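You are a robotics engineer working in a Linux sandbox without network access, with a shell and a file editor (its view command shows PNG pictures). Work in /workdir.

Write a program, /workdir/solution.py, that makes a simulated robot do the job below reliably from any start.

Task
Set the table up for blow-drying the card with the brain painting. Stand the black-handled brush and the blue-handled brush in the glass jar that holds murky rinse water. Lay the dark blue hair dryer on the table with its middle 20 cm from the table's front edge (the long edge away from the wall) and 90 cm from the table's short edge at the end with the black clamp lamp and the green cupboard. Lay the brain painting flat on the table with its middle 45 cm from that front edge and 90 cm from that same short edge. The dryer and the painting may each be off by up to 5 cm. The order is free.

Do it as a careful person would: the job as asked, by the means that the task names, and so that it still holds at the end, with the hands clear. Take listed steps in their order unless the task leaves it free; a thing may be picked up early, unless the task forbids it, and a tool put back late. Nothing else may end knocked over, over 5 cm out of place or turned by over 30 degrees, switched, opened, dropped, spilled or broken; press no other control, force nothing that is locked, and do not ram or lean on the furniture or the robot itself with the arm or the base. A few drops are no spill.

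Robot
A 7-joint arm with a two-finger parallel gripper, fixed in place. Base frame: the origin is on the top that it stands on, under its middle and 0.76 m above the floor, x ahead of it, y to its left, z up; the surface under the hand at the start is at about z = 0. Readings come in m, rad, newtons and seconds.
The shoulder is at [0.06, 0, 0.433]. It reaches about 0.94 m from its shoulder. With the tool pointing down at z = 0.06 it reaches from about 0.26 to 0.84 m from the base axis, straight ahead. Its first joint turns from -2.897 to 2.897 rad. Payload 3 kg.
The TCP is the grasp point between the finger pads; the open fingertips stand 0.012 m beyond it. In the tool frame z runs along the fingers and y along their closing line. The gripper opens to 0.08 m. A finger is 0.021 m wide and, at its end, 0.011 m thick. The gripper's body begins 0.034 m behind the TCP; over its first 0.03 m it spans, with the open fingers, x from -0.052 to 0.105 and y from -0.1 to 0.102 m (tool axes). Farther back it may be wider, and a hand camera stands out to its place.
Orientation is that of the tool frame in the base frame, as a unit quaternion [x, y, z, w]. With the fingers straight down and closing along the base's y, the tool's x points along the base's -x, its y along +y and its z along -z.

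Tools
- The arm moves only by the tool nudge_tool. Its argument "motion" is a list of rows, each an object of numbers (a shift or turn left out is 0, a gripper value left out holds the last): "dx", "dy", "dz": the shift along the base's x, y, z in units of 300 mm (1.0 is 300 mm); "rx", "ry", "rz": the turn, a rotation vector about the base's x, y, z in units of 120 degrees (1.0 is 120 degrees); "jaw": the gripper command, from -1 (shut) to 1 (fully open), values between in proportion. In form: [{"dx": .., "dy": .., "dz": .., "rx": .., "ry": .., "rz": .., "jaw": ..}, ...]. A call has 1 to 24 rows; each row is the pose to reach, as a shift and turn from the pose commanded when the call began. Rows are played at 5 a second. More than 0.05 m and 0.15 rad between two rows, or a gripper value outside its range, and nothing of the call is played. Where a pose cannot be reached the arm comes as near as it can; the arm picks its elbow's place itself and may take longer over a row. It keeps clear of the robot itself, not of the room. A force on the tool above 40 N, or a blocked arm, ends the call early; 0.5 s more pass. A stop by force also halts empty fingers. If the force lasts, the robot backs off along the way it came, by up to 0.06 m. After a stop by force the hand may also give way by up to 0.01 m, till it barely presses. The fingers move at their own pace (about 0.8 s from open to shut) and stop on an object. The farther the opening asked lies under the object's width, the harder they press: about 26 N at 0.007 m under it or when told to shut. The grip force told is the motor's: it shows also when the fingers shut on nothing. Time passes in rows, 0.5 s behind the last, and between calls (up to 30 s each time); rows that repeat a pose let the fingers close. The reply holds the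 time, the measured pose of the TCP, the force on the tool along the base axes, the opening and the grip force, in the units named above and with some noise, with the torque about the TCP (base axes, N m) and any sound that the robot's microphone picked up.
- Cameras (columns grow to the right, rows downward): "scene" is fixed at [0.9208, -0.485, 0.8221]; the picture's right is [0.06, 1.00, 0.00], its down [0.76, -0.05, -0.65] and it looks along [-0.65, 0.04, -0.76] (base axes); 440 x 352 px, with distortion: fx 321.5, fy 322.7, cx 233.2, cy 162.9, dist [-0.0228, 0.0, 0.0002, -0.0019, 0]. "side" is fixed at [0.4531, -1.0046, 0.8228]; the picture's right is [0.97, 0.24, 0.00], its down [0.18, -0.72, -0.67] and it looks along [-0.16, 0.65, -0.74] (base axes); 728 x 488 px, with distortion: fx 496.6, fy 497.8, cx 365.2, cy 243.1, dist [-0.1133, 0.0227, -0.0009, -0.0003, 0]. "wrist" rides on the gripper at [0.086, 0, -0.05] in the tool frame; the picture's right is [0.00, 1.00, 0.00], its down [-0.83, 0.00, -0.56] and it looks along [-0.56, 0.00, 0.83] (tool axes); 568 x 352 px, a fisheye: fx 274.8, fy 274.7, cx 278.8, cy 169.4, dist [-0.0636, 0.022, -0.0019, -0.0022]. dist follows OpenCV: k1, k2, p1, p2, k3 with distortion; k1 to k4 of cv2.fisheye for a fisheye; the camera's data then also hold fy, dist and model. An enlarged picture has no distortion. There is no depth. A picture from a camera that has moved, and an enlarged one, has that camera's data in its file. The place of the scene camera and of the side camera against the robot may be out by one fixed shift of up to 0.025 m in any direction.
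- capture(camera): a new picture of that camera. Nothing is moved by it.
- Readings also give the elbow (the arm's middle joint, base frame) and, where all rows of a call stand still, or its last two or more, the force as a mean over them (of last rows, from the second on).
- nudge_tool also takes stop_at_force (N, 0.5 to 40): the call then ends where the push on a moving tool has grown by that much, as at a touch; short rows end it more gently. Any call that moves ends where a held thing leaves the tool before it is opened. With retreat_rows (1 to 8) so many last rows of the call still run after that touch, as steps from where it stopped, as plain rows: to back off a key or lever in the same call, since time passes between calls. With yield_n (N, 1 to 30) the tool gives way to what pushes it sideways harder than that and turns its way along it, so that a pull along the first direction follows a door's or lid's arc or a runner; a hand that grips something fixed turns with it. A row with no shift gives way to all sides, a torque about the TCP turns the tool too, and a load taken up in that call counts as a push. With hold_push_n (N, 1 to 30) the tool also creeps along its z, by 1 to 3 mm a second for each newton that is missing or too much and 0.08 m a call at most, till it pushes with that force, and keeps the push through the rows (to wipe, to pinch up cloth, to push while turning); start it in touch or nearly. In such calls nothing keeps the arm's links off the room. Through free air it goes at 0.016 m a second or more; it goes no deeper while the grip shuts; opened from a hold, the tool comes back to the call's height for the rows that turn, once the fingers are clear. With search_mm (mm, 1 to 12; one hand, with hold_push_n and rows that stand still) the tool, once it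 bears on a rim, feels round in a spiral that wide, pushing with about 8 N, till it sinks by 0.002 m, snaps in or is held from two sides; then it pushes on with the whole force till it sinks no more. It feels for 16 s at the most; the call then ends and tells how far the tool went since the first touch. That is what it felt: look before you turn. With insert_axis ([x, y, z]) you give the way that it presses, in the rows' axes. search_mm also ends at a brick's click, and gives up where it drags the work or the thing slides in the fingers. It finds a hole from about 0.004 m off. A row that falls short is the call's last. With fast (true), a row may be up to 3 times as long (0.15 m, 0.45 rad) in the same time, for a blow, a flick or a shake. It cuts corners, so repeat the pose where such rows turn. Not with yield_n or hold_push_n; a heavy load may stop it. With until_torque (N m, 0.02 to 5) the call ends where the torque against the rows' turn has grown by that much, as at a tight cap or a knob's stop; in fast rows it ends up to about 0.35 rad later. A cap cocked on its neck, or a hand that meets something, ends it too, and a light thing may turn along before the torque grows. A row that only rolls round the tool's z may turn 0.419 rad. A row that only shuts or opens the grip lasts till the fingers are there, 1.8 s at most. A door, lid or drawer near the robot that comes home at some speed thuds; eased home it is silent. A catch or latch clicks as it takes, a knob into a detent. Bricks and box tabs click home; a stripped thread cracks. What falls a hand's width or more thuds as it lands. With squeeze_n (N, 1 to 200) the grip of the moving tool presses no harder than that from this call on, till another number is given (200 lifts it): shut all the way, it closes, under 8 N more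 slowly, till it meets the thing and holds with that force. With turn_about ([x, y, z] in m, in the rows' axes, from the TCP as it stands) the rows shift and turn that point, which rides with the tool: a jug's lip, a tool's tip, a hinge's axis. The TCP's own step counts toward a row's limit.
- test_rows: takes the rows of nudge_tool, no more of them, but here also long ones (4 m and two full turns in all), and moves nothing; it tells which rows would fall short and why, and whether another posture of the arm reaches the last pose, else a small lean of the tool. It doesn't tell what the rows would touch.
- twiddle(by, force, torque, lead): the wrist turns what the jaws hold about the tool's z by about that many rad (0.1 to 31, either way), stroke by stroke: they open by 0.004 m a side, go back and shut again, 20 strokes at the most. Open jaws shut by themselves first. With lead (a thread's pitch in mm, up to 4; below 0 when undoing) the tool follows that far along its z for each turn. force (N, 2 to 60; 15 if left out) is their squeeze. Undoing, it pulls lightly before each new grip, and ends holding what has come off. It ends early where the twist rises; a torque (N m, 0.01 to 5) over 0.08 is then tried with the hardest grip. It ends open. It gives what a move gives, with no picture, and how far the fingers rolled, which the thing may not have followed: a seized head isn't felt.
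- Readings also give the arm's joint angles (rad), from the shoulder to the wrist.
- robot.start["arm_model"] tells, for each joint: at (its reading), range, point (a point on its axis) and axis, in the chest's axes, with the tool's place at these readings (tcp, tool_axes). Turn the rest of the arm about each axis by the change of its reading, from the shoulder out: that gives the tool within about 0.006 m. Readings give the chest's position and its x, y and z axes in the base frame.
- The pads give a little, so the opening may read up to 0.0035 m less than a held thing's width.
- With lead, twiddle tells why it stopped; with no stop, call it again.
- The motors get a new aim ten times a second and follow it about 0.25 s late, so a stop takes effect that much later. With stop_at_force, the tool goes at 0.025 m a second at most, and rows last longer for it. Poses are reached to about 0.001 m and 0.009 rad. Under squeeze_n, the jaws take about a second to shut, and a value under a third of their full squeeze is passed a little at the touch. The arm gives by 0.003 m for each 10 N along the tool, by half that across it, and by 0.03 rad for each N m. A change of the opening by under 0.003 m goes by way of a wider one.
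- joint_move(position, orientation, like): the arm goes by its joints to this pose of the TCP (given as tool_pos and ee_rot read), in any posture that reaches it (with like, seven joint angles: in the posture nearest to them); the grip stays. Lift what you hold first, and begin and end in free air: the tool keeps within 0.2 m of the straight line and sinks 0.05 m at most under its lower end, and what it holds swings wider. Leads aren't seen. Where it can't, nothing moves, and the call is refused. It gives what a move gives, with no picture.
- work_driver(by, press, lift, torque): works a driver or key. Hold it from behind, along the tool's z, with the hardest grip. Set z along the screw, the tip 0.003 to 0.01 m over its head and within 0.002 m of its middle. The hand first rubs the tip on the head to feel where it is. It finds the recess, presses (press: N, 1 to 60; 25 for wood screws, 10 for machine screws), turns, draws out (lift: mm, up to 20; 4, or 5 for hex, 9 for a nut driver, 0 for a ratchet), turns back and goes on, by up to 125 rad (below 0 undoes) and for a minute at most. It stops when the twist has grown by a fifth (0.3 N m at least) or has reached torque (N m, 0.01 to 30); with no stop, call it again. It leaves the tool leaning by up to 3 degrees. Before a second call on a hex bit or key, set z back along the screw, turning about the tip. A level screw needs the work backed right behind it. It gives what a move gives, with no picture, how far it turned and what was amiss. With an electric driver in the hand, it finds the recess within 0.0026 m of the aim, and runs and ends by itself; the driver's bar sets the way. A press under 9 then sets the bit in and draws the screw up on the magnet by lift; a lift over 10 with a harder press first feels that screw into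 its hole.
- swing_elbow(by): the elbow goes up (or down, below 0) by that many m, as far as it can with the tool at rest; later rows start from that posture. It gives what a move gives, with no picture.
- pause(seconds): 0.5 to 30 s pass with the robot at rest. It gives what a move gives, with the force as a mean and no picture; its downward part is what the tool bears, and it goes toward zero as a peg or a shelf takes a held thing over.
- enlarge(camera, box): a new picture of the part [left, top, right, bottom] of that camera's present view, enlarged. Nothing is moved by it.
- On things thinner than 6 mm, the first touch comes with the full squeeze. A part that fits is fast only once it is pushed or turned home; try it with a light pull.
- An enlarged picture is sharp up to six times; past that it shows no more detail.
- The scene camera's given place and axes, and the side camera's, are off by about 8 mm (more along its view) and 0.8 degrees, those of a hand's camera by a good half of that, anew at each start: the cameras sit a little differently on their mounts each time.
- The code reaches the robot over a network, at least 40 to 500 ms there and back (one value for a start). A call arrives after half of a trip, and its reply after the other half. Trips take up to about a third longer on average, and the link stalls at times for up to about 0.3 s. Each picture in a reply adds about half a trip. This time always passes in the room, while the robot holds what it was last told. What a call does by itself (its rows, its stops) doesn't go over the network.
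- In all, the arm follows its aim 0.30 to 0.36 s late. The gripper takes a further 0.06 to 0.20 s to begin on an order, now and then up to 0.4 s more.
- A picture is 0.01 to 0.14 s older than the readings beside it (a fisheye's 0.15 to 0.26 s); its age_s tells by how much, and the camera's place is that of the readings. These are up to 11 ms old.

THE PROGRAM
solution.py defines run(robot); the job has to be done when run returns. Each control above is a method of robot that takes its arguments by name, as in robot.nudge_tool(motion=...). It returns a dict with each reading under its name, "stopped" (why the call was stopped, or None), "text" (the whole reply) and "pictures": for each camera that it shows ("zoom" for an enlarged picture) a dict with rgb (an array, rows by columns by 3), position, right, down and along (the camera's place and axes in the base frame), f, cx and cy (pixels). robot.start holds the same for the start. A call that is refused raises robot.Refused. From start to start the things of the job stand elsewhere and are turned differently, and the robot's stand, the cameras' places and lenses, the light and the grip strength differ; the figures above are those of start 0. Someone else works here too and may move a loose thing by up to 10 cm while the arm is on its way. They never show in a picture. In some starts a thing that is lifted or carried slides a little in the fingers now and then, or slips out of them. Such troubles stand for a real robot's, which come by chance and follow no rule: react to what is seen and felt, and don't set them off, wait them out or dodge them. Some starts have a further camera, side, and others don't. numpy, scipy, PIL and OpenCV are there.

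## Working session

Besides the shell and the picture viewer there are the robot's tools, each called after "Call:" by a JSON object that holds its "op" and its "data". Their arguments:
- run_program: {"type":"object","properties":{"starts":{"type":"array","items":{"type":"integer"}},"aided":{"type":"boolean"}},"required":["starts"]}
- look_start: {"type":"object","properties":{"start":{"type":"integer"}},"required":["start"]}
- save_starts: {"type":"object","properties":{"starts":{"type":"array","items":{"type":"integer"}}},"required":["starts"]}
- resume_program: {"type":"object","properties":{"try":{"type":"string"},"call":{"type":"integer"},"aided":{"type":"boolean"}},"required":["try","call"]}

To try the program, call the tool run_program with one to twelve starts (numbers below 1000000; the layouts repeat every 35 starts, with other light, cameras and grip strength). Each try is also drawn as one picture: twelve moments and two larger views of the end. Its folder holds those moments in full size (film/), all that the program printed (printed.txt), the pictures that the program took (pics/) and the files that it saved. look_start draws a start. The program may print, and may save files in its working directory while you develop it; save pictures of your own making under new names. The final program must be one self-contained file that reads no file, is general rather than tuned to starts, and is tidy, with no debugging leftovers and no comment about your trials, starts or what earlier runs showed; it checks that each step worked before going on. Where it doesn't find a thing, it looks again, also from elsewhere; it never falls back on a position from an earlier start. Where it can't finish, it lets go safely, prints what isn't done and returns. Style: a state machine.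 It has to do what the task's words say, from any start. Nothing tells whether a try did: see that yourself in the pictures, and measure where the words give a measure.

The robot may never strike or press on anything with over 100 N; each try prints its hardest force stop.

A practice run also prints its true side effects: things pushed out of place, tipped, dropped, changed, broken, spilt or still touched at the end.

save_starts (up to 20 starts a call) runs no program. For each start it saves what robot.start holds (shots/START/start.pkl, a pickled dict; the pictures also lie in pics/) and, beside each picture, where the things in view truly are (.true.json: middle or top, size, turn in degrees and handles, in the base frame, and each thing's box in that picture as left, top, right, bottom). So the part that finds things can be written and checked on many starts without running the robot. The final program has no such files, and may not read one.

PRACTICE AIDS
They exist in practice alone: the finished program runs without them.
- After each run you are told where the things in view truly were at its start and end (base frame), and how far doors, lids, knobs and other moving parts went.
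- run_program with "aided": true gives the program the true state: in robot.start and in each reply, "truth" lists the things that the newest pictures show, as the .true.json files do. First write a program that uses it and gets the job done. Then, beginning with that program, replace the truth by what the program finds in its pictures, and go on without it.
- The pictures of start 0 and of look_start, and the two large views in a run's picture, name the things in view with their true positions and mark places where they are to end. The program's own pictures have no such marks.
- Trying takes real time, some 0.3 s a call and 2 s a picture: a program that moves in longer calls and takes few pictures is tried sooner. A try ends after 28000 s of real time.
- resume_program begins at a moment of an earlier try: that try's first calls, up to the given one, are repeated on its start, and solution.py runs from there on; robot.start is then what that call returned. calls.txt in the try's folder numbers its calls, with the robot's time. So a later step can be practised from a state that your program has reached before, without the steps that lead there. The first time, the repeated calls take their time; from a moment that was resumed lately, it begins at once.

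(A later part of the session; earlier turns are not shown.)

View /workdir/tmp/a.png

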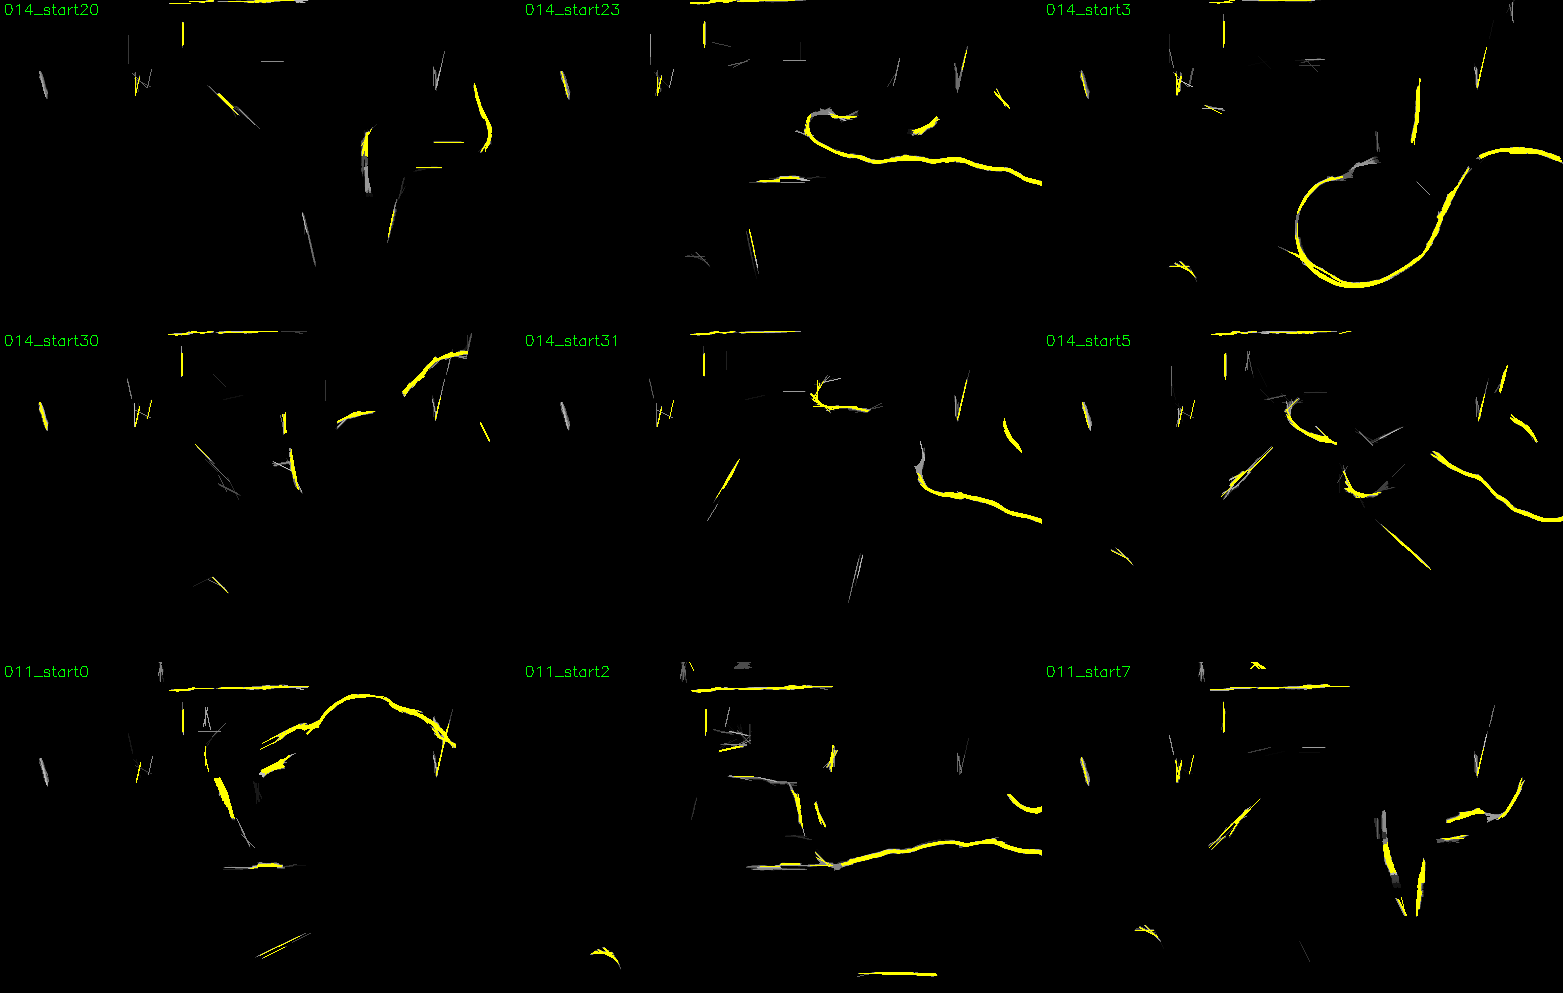

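```bash
cd /workdir; ls; ls dev runs; wc -l dev/*.py; cat dev/sight.py
```

```text
dev
dump.py
pics
runs
shots
solution.py
start0
tmp
dev:
__pycache__
base.py
build.py
calls.py
ds.py
e1.py
e2.py
h1.py
h2.py
harness.py
j1.py
j2.py
job.py
k1.py
kin.py
lg.sh
mont.py
o1.py
p1.py
plan.py
r1.py
sight.py
t1.py
t10.py
t2.py
t3.py
t4.py
t5.py
t6.py
t7.py
t8.py
t9.py
v1.py
v2.py
v3.py
v4.py
vis.py
x_drag.py
x_grasp.py

runs:
003_start0
004_start0
005_start0
006_start1
006_start20
006_start3
006_start4
007_start10
007_start16
007_start22
007_start29
007_start7
008_start0
008_start2
008_start3
009_start41
009_start44
009_start46
009_start48
009_start51
009_start55
009_start56
009_start57
009_start58
010_start0
011_start0
011_start2
011_start5
011_start7
012_start1
013_start30
014_start20
014_start23
014_start3
014_start30
014_start31
014_start5
    49 dev/base.py
     5 dev/build.py
     8 dev/calls.py
    15 dev/ds.py
    35 dev/e1.py
    10 dev/e2.py
     9 dev/h1.py
    15 dev/h2.py
   112 dev/harness.py
    19 dev/j1.py
    21 dev/j2.py
   908 dev/job.py
    21 dev/k1.py
    44 dev/kin.py
    11 dev/mont.py
    13 dev/o1.py
    63 dev/p1.py
   106 dev/plan.py
    16 dev/r1.py
   469 dev/sight.py
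    24 dev/t1.py
    13 dev/t10.py
    20 dev/t2.py
    28 dev/t3.py
    20 dev/t4.py
    22 dev/t5.py
    13 dev/t6.py
    21 dev/t7.py
    10 dev/t8.py
    10 dev/t9.py
    16 dev/v1.py
    10 dev/v2.py
    10 dev/v3.py
    11 dev/v4.py
    49 dev/vis.py
    45 dev/x_drag.py
    43 dev/x_grasp.py
  2314 total
import itertools
from dataclasses import dataclass, replace
from enum import Enum, auto
from functools import partial

import cv2
import numpy as np
from scipy.optimize import least_squares
from scipy.spatial.distance import cdist
from scipy.spatial.transform import Rotation

UP = np.array([0.0, 0.0, 1.0])
FLAT = np.array([1.0, 1.0, 0.0])
CIRCLE = np.radians(np.arange(0, 360, 15))
WOOD = np.array([125.0, 95.0, 71.0])
UNSEEN = -1000.0


def heading(angle):
    return np.stack([np.cos(angle), np.sin(angle), np.zeros_like(angle, float)], -1)


def about_z(angle):
    ahead = heading(angle)
    return np.stack([ahead, np.cross(UP, ahead), np.broadcast_to(UP, ahead.shape)], -1)


def unit(vector):
    return vector / np.linalg.norm(vector, axis=-1, keepdims=True)


def wrap(angle):
    return (angle + np.pi) % (2 * np.pi) - np.pi


def span(half, step):
    return np.arange(-round(half / step), round(half / step) + 1) * step


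def plane(centre, yaw, half_length, half_width, step):
    """Points of a level grid: columns run along the yaw, rows across it."""
    return (centre + span(half_length, step)[None, :, None] * heading(yaw)
            + span(half_width, step)[:, None, None] * heading(yaw + np.pi / 2))


class View:
    """A picture, balanced on the colour of the wood, and the camera that took it."""

    def __init__(self, picture, error=np.zeros(6)):
        """The error of the camera's pose is a shift and a turn in its own axes."""
        self.lens = picture
        axes = np.array([picture[key] for key in ("right", "down", "along")], float)
        self.place = picture["position"] + error[:3] @ axes
        self.axes = Rotation.from_rotvec(error[3:]).as_matrix() @ axes
        rgb = picture["rgb"].astype(np.float32)
        red, green, blue = np.moveaxis(rgb, -1, 0)
        wood = (red > 1.1 * green) & (green > 1.1 * blue) & (red > 50)
        gain = WOOD / np.median(rgb[wood], 0) if wood.mean() > 0.1 else 1.0
        self.rgb = (rgb * gain).astype(np.float32)

    def hide(self, points, limit=1.3):
        """Blank out the convex hull of the points."""
        pixels = self.pixels(points, limit)
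        if (pixels != UNSEEN).all():
            cv2.fillConvexPoly(self.rgb, cv2.convexHull(pixels.astype(np.int32)), (np.nan,) * 3)

    def hide_own_hand(self, position, rotation, opening):
        outline = np.array([(x, opening / 2 + y, z) for x in (-0.013, 0.013) for y, z in (
            (-0.003, 0.015), (0.014, 0.015), (-0.003, -0.04), (0.03, -0.014), (0.04, -0.04))])
        palm = np.array([(x, y, z) for x in (-0.02, 0.02) for y in (0.0, 0.05, 0.11) for z in (-0.032, -0.06)])
        for part, side in itertools.product((outline, palm), (1, -1)):
            self.hide(position + (part * [1, side, 1]) @ rotation.T, limit=np.pi)

    def hide_spheres(self, spheres):
        for centre, radius in zip(spheres[:, :3], spheres[:, 3]):
            ray = unit(centre - self.place)
            across = unit(np.cross(ray, self.axes[0]))
            self.hide(centre + radius * heading(CIRCLE) @ [across, np.cross(ray, across), ray])

    def pixels(self, points, limit=1.0):
        x, y, z = np.moveaxis((points - self.place) @ self.axes.T, -1, 0)
        lens, k = self.lens, self.lens.get("dist")
        radius = np.hypot(x, y) + 1e-9
        angle = np.arctan2(radius, z)
        if lens.get("model") == "fisheye":
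            square = angle ** 2
            scale = angle * (1 + square * (k[0] + square * (k[1] + square * (k[2] + square * k[3])))) / radius
            a, b = x * scale, y * scale
        else:
            a, b = x / np.maximum(z, 0.01), y / np.maximum(z, 0.01)
            if k is not None:
                square = np.minimum(a * a + b * b, 2.0)
                scale = 1 + square * (k[0] + square * (k[1] + square * k[4]))
                a, b = (a * scale + 2 * k[2] * a * b + k[3] * (square + 2 * a * a),
                        b * scale + 2 * k[3] * a * b + k[2] * (square + 2 * b * b))
        pixels = np.stack([lens["cx"] + lens["f"] * a, lens["cy"] + lens.get("fy", lens["f"]) * b], -1)
        pixels[angle > limit] = UNSEEN
        return pixels.astype(np.float32)

    def sample(self, image, points):
        """The values of an image, laid over the picture, at a table of points; NaN where they are not in it."""
        return cv2.remap(image, self.pixels(points), None, cv2.INTER_LINEAR, borderValue=(np.nan,) * 3)

    def colours(self, points):
        return self.sample(self.rgb, points)


def shade(colours):
    """Logarithmic brightness, zero for bare wood."""
    return np.log((colours.mean(-1) + 15) / (WOOD.mean() + 15)).astype(np.float32)


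def smooth(image, sigma):
    """Gaussian blur that leaves out, and keeps, the unseen pixels."""
    seen = np.isfinite(image).astype(np.float32)
    blurred = cv2.GaussianBlur(np.nan_to_num(image), (0, 0), sigma) / (cv2.GaussianBlur(seen, (0, 0), sigma) + 1e-6)
    return np.where(seen > 0, blurred, np.nan).astype(np.float32)


def camera_error(views, centre, trusted=()):
    """The error of pose, common to the views, that best makes the table's stains coincide in all and trusted ones."""
    step, half = 0.002, 0.45
    grid = plane(centre, 0.0, half, half, step)
    everyone = [*views, *trusted]
    maps = [shade(view.colours(grid)) for view in everyone]
    inside = [cv2.erode(np.isfinite(image).astype(np.uint8), np.ones((25, 25))) for image in maps]
    maps = [np.nan_to_num(128 + 400 * (smooth(image, 1) - smooth(image, 6)), nan=128).clip(0, 255).astype(np.uint8)
            for image in maps]
    matches = []
    for a, b in itertools.combinations(range(len(everyone)), 2):
        marks = cv2.goodFeaturesToTrack(maps[a], 150, 0.02, 10, mask=inside[a] & inside[b])
        if a >= len(views) or marks is None:
            continue
        found, tracked, residue = cv2.calcOpticalFlowPyrLK(maps[a], maps[b], marks, None, winSize=(21, 21), maxLevel=3)
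        good = (tracked[:, 0] > 0) & (residue[:, 0] < 13) & (np.linalg.norm(found - marks, axis=-1)[:, 0] < 30)
        matches += [((a, b), np.column_stack([pair * step, [0, 0]])) for pair in np.hstack([marks, found])[good]]
    if len(matches) < 60:
        return None
    seen_by, stains = (np.array(column) for column in zip(*matches))
    places, axes = (np.array([getattr(view, name) for view in everyone])[seen_by] for name in ("place", "axes"))
    rays = np.einsum("npij,npj->npi", axes, grid[0, 0] + stains - places)
    suspect = seen_by[..., None] < len(views)

    def gaps(error):
        origin = places + suspect * (error[:3] @ axes)
        ray = np.einsum("npi,npij->npj", np.where(suspect, rays @ Rotation.from_rotvec(error[3:]).as_matrix(), rays), axes)
        hit = origin - ray * (origin[..., 2:] / ray[..., 2:])
        return np.append((hit[:, 0] - hit[:, 1])[:, :2], 0.1 * error)

    fit = least_squares(gaps, np.zeros(6))
    for scale in (0.01, 0.003, 0.001):
        fit = least_squares(gaps, fit.x, loss="cauchy", f_scale=scale)
    return fit.x if np.median(np.abs(fit.fun)) < 0.001 else None


def ramp(value, zero, one):
    return np.clip((value - zero) / (one - zero), 0.0, 1.0)


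def average(values, axis=-1, unseen=0.0):
    """Mean of the seen values; `unseen` where there are none."""
    seen = np.isfinite(values).sum(axis)
    return np.where(seen > 0, np.nansum(values, axis) / np.maximum(seen, 1), unseen)


class Chart:
    """Values laid out on a level grid."""

    def __init__(self, area, height, step):
        centre, self.yaw, half_length, half_width = area
        self.step = step
        self.grid = plane(centre * FLAT + height * UP, self.yaw, half_length, half_width, step)
        self.map = np.full(self.grid.shape[:2], np.nan, np.float32)

    def paint(self, views, feature):
        """Fill the chart with a feature of the views' colours; near and steep views count most."""
        total, weights = 0.0, 0.0
        for view in views:
            values = feature(view.colours(self.grid))
            rays = view.place - self.grid
            weight = np.isfinite(values) * (view.lens["f"] * rays[..., 2] ** 2 / np.linalg.norm(rays, axis=-1) ** 3) ** 2
            total, weights = total + weight * np.nan_to_num(values), weights + weight
        self.map[weights > 0] = (total / (weights + 1e-9))[weights > 0]
        return self

    def under(self, poses, x, y, unseen=0.0):
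        """The values at the points (x, y) of a thing's own frame, for each of its poses (x, y, yaw)."""
        origin = (poses[:, :2] - self.grid[0, 0, :2]) @ about_z(self.yaw)[:2, :2]
        turn = np.exp(1j * (poses[:, 2:] - self.yaw))
        at = ((origin[:, :1] + 1j * origin[:, 1:] + turn * (x + 1j * y)) / self.step).astype(np.complex64)
        values = cv2.remap(self.map, at.real.copy(), at.imag.copy(), cv2.INTER_LINEAR, borderValue=np.nan)
        return np.where(np.isnan(values), np.float32(unseen), values)

    def ridge(self, poses, x):
        """How far the values on a thing's axis stand out from those a brush's width to either side."""
        left, right = (self.under(poses, x, side) for side in (-0.008, 0.008))
        return self.under(poses, x, 0.0) - 0.7 * np.maximum(left, right) - 0.3 * np.minimum(left, right)


@dataclass
class Sighting:
    place: np.ndarray
    yaw: float
    score: float
    side: int = 1


def best_fit(score, trials, steps):
    """The best of the trials, refined on ever finer grids, and its score."""
    scores = np.concatenate([score(trials[i:i + 8000]) for i in range(0, len(trials), 8000)])
    best = trials[np.argsort(-scores)[:20]]
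    steps = np.array(list(itertools.product((0, -1, 1), repeat=len(steps)))) * steps
    for scale in (1, 1, 0.5, 0.5, 0.25, 0.25, 0.12):
        trials = best[:, None] + scale * steps
        scores = score(trials.reshape(-1, best.shape[1])).reshape(len(best), -1)
        best = trials[np.arange(len(best)), scores.argmax(1)]
    return best[scores.max(1).argmax()], scores.max()


def best_pose(score, seeds, yaws, shift, turn, least):
    """The pose on the table that scores best, if it scores at least so much."""
    if not len(seeds):
        return None
    poses = np.column_stack([np.repeat(seeds, len(yaws), 0), np.tile(yaws, len(seeds))])
    (x, y, yaw), best = best_fit(score, poses, (shift, shift, turn))
    return Sighting(np.array([x, y, 0.0]), wrap(yaw), best) if best >= least else None


@dataclass(frozen=True)
class Brush:
    """A brush's ends are measured towards its bristles, from a point of its handle just behind the ferrule."""
    name: str
    butt: float
    tip: float
    blue: bool

    @property
    def length(self):
        return self.tip - self.butt

    def resembles(self, tint):
        return ramp(tint, 0.1, 0.5) if self.blue else ramp(tint, 0.5, 0.15)


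BRUSHES = (Brush("blue-handled brush", -0.099, 0.069, True), Brush("black-handled brush", -0.129, 0.063, False))
FERRULE = (0.015, 0.049)
BARREL_X = np.array([-0.113, -0.08, -0.05, -0.03, -0.01, 0.01, 0.03, 0.08, 0.105, 0.12])
BARREL_RADIUS = np.array([0.019, 0.0225, 0.026, 0.03, 0.036, 0.0405, 0.043, 0.045, 0.043, 0.03])
BARREL_HEIGHT = 0.0445
DRYER_HANDLE = np.array([[0.047, -0.03, -0.004], [0.068, -0.145, -0.03]])
JAR_RADIUS, JAR_MOUTH, JAR_HEIGHT, WATER_HEIGHT = 0.04, 0.035, 0.105, 0.057
CARD_SIDE = 0.10


def lacquer(colours):
    """Black or navy lacquer, with its lettering and highlights rubbed out; shadows on the wood stay brown."""
    plain = cv2.morphologyEx(np.nan_to_num(colours, nan=255.0), cv2.MORPH_OPEN, np.ones((5, 5)))
    red, blue = plain[..., 0], plain[..., 2]
    return ramp(red + 2.2 * np.maximum(red - blue, 0), 115, 65) + 0 * colours[..., 0]


def navy(colours):
    red, green, blue = np.moveaxis(colours, -1, 0)
    return ramp(blue - np.maximum(red, green), 3, 14)


def metal(colours):
    red, green, blue = np.moveaxis(colours, -1, 0)
    return ramp(blue, 72, 115) * ramp(np.abs(red - blue - 12), 40, 25)


def find_brush(views, area, brush):
    """A dark handle of the brush's colour, a bright ferrule and dark bristles in one line; unlike the cord, it ends."""
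    dark, blue, bright, dim = (Chart(area, 0.004, 0.00125).paint(views, feature) for feature in (
        lacquer, navy, metal, lambda colours: ramp(colours[..., 1], 85, 50)))
    shaft = np.linspace(brush.butt + 0.008, FERRULE[0] - 0.003, 16)
    lettering = (shaft > -0.06) & (shaft < -0.01)
    arc = np.exp(1j * np.linspace(-1.1, 1.1, 9))

    def match(poses):
        handle = dark.ridge(poses, shaft)
        handle[:, lettering] = np.maximum(handle[:, lettering], bright.ridge(poses, shaft[lettering]))
        whole = dark.under(poses, shaft[~lettering], 0.0).mean(1)
        ferrule = bright.ridge(poses, np.linspace(FERRULE[0] + 0.002, FERRULE[1] - 0.002, 6)).mean(1)
        bristles = dim.under(poses, np.linspace(FERRULE[1] + 0.004, brush.tip - 0.006, 2), 0.0).mean(1)
        beyond = np.min([np.ptp(dark.under(poses, brush.butt - reach * arc.real, reach * arc.imag), 1)
                         for reach in (0.01, 0.018, 0.026)], 0)
        colour = brush.resembles(blue.under(poses, shaft[2:], 0.0).mean(1))
        if len(poses)==1: find_brush.info=[int(100*v[0]) for v in (handle.mean(1),whole,ferrule,bristles,beyond,colour)]
        return (colour * whole * handle.mean(1).clip(0) ** 0.8 * ferrule.clip(0) ** 0.5 * (0.5 + 0.5 * bristles)
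                * (1 - (0.2 if brush.blue else 0.6) * ramp(beyond, 0.25, 0.6)))

    lines = (dark.map - smooth(dark.map, 5) > 0.2) & (dark.map > 0.6)
    seeds = dark.grid[::3, ::3, :2][lines[::3, ::3]]
    return best_pose(match, seeds, np.radians(np.arange(0, 360, 4)), 0.002, 0.03, least=0.42)


def find_cord(views, area):
    """A chart of the long, thin, black things on the table."""
    chart = Chart(area, 0.005, 0.002).paint(views, lambda colours: ramp(colours.max(-1), 75, 45))
    dark = np.nan_to_num(chart.map)
    thin = cv2.morphologyEx(dark, cv2.MORPH_TOPHAT, cv2.getStructuringElement(cv2.MORPH_ELLIPSE, (9, 9)))
    ends = np.round(9 * heading(CIRCLE[:12])[:, :2]).astype(int)
    strokes = [cv2.line(np.zeros((19, 19), np.uint8), (9 + end).tolist(), (9 - end).tolist(), 1) for end in ends]
    chart.map = ramp(np.max([cv2.morphologyEx(thin, cv2.MORPH_OPEN, stroke) for stroke in strokes], 0), 0.3, 0.6)
    return chart


def handle_in(view, dark, handles):
    """How much each row of 12 points in space is, all along, a thin line in the view's dark image."""
    across = 0.007 * unit(np.cross(handles[:, -1] - handles[:, 0], handles[:, 0] - view.place))[:, None]
    left, middle, right = (view.sample(dark, handles + side * across) for side in (-1, 0, 1))
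    return np.nan_to_num(middle - (left + right) / 2).reshape(-1, 3, 4).mean(2).clip(0).prod(1) ** (1 / 3)


def find_held(view, grip, axes, length):
    """How far a handle that leaves the fingers at the grip has swung from the first axis towards the second."""
    dark = lacquer(view.rgb)

    def match(trials):
        swing, offset = trials.T
        direction = heading(swing)[:, None, :2] @ axes
        handles = grip + offset[:, None, None] * axes[1] + np.linspace(0.02, length, 12)[:, None] * direction
        return handle_in(view, dark, handles) * (np.abs(offset) < 0.008) * (1 - 0.3 * np.abs(swing))

    trials = np.array(list(itertools.product(span(1.2, 0.02), span(0.006, 0.002))))
    (swing, _), score = best_fit(match, trials, (0.01, 0.001))
    return swing if score > 0.6 else None


def find_standing(views, jar, brush):
    """The ends of a handle of the brush's colour that all views show rising out of the jar."""
    maps = [(view, lacquer(view.rgb), cv2.dilate(np.nan_to_num(navy(view.rgb)), np.ones((5, 5)))) for view in views]

    def axis(trials):
        foot = jar + np.column_stack([trials[:, :2], np.full(len(trials), 0.008)])
        return foot, unit(jar + np.column_stack([trials[:, 2:], np.full(len(trials), JAR_HEIGHT)]) - foot)

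    def match(trials):
        foot, direction = axis(trials)
        handles = foot[:, None] + np.linspace(0.08, brush.length - 0.01, 12)[:, None] * direction[:, None]
        lines = [handle_in(view, dark, handles) for view, dark, _ in maps]
        tint = np.mean([average(view.sample(blue, handles)) for view, _, blue in maps], 0)
        inside = np.linalg.norm(trials.reshape(-1, 2, 2), axis=-1).max(1) < JAR_MOUTH
        return inside * np.sqrt(np.min(lines, 0) * np.mean(lines, 0)) * brush.resembles(tint)

    feet, mouths = (plane(0.0, 0.0, JAR_MOUTH, JAR_MOUTH, step)[..., :2].reshape(-1, 2) for step in (0.011, 0.003))
    trials = np.hstack([np.repeat(feet, len(mouths), 0), np.tile(mouths, (len(feet), 1))])
    best, score = best_fit(match, trials, (0.006, 0.006, 0.002, 0.002))
    (foot,), (direction,) = axis(best[None])
    return np.array([foot, foot + brush.length * direction]) if score > 0.38 else None


def find_dryer(views, area):
    """The middle of the dryer's barrel, its yaw from nozzle to rear, and the side that its handle is on."""
    def plastic(colours):
        red, _, blue = np.moveaxis(smooth(colours, 0.6), -1, 0)
        return ramp(red, 100, 60) * ramp(blue - 0.75 * red, -2, 2)

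    dark = Chart(area, BARREL_HEIGHT, 0.002).paint(views, plastic)
    x = np.linspace(-0.11, 0.10, 15)
    radius = np.interp(x, BARREL_X, BARREL_RADIUS)
    grip = DRYER_HANDLE[0] + np.linspace(0.3, 0.95, 6)[:, None] * (DRYER_HANDLE[1] - DRYER_HANDLE[0])

    def outline(margin, side):
        ends = np.array([-0.012, 0.0, 0.012])
        return (np.concatenate([x, x, grip[:, 0] - 0.015 - margin, grip[:, 0] + 0.015 + margin,
                                [BARREL_X[0] - margin] * 3, [BARREL_X[-1] + margin] * 3]),
                np.concatenate([radius + margin, -radius - margin, side * grip[:, 1], side * grip[:, 1], ends, ends]))

    def match(poses, side):
        inside = sum(dark.under(poses, *outline(-margin, side), unseen=0.3) for margin in (0.003, 0.011))
        outside = sum(dark.under(poses, *outline(margin, side), unseen=0.3) for margin in (0.003, 0.011))
        return (inside - outside).mean(1) / 2

    seeds = dark.grid[::3, ::3, :2][smooth(dark.map, 8)[::3, ::3] > 0.85]
    yaws = np.radians(np.arange(0, 360, 8))
    found = {side: best_pose(lambda poses: match(poses, side), seeds, yaws, 0.004, 0.06, least=0.45) for side in (1, -1)}
    return max((replace(sighting, side=side) for side, sighting in found.items() if sighting),
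               key=lambda sighting: sighting.score, default=None)


def find_jar(views, area, doubt=0.0):
    """A thin dark rim above opaque olive water, which may glare; with some doubt if it is off the area's middle."""
    def thin_line(colours):
        level = shade(colours)
        closed = cv2.morphologyEx(np.nan_to_num(level), cv2.MORPH_CLOSE, np.ones((5, 5)))
        return ramp(closed - level, 0.03, 0.3)

    def murk(colours):
        red, green, blue = np.moveaxis(colours + 1, -1, 0)
        return ramp(red / green, 1.29, 1.22) * ramp(green / blue, 1.0, 1.06)

    rim = Chart(area, JAR_HEIGHT, 0.0015).paint(views, thin_line)
    surface, bottom = (Chart(area, height, 0.003).paint(views, murk) for height in (WATER_HEIGHT, 0.015))
    ring = np.exp(2j * np.pi * np.arange(36) / 36)

    def circle(chart, poses, radius):
        values = chart.under(poses, radius * ring.real, radius * ring.imag, np.nan)
        return np.nansum(values, 1) / np.maximum(np.isfinite(values).sum(1), 0.7 * len(ring))

    def match(poses):
        within, on, beyond = (circle(rim, poses, JAR_MOUTH + offset) for offset in (-0.005, 0.0, 0.005))
        top, base = (circle(chart, poses, 0.012) + circle(chart, poses, 0.024) for chart in (surface, bottom))
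        if len(poses)==1: find_jar.info=[int(100*v[0]) for v in (on,within,beyond,top/2,base/2)]
        trust = 1 - doubt * ramp(np.linalg.norm(poses[:, :2] - area[0][:2], axis=1), 0.01, 0.02)
        return trust * (on - (within + beyond) / 2).clip(0) * ramp(top, 0.0, 1.2) * ramp(base, -0.2, 1.0)

    return best_pose(match, surface.grid[..., :2][smooth(surface.map, 5) > 0.4], np.zeros(1), 0.0015, 0.0, least=0.3)


def find_card(views, area):
    """The beige square with a line drawing in its middle."""
    def beige(colours):
        red, green, blue = np.moveaxis(cv2.dilate(np.nan_to_num(colours), np.ones((3, 3))) + 1, -1, 0)
        return ramp(green, 125, 155) * ramp(red / blue, 1.1, 1.2) * ramp(red / green, 1.02, 1.07) + 0 * colours[..., 0]

    paper = Chart(area, 0.001, 0.002).paint(views, beige)
    along = np.linspace(-1, 1, 8, endpoint=False)
    square = np.concatenate([(along + 1j) * 1j ** k for k in range(4)])

    def border(poses, half):
        return paper.under(poses, half * square.real, half * square.imag).mean(1)

    def match(poses):
        inside = np.mean([border(poses, half) for half in (0.015, 0.03, 0.042, CARD_SIDE / 2 - 0.002)], 0)
        return inside - (border(poses, CARD_SIDE / 2 + 0.004) + border(poses, CARD_SIDE / 2 + 0.01)) / 2

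    seeds = paper.grid[::2, ::2, :2][smooth(paper.map, 10)[::2, ::2] > 0.3]
    return best_pose(match, seeds, np.radians(np.arange(0, 90, 6)), 0.003, 0.05, least=0.4)


def table_direction(views):
    """The direction from the robot's foot to the dryer, the one large navy thing; roughly along the table."""
    grid = plane(BARREL_HEIGHT * UP, 0.0, 1.15, 1.15, 0.006)
    votes = 0.0
    for view in views:
        red, green, blue = np.moveaxis(view.colours(grid), -1, 0)
        votes += cv2.GaussianBlur(((blue > 1.4 * np.maximum(red, green) + 2) & (blue < 80)).astype(np.float32), (0, 0), 6)
    votes[np.linalg.norm(grid * FLAT, axis=-1) < 0.33] = 0
    x, y, _ = grid.reshape(-1, 3)[votes.argmax()]
    return np.arctan2(y, x) if votes.max() > 0.1 else None


def find_edge(views, area, turns):
    """The table's edge that runs along the area, with the table to its left.

    On the table all views show the same texture at the same place; beyond the edge, where the floor lies deeper,
    they differ.
    """
    centre, yaw, half_length, half_width = area
    alike, border = (Chart((centre, yaw, half_length + 0.1, half_width + 0.15), 0.0, 0.002) for _ in range(2))
    tones = [np.log(smooth(view.colours(alike.grid), 1.0) + 15) for view in views]
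    grain = np.array([np.tanh((tone - smooth(tone, 4)).mean(-1) / 0.03) for tone in tones])
    count, power = np.isfinite(grain).sum(0), np.nansum(grain ** 2, 0)
    shared, total = (cv2.GaussianBlur(image.astype(np.float32), (0, 0), 2)
                     for image in (np.nansum(grain, 0) ** 2 - power, (count - 1) * power))
    steps = np.array([ramp(np.linalg.norm(np.gradient(tone, axis=0), axis=-1), 0.0, 0.04) for tone in tones])
    alike.map[count >= 2] = (shared / (total + 1e-3))[count >= 2]
    border.map[count >= 2] = np.exp(average(np.log(steps + 0.05), 0))[count >= 2]
    along = span(half_length, 0.01)
    x, depth = (axis.ravel() for axis in np.meshgrid(along, np.arange(0.008, 0.06, 0.01)))

    def match(poses):
        sides = np.nan_to_num(alike.under(poses, x, depth, np.nan) - alike.under(poses, x, -depth, np.nan)).mean(1)
        return sides * border.under(poses, along, 0.0).mean(1)

    seeds = (centre + span(half_width, 0.002)[:, None] * heading(yaw + np.pi / 2))[:, :2]
    return best_pose(match, seeds, yaw + turns, 0.001, 0.003 * (len(turns) > 1), least=0.2)
```

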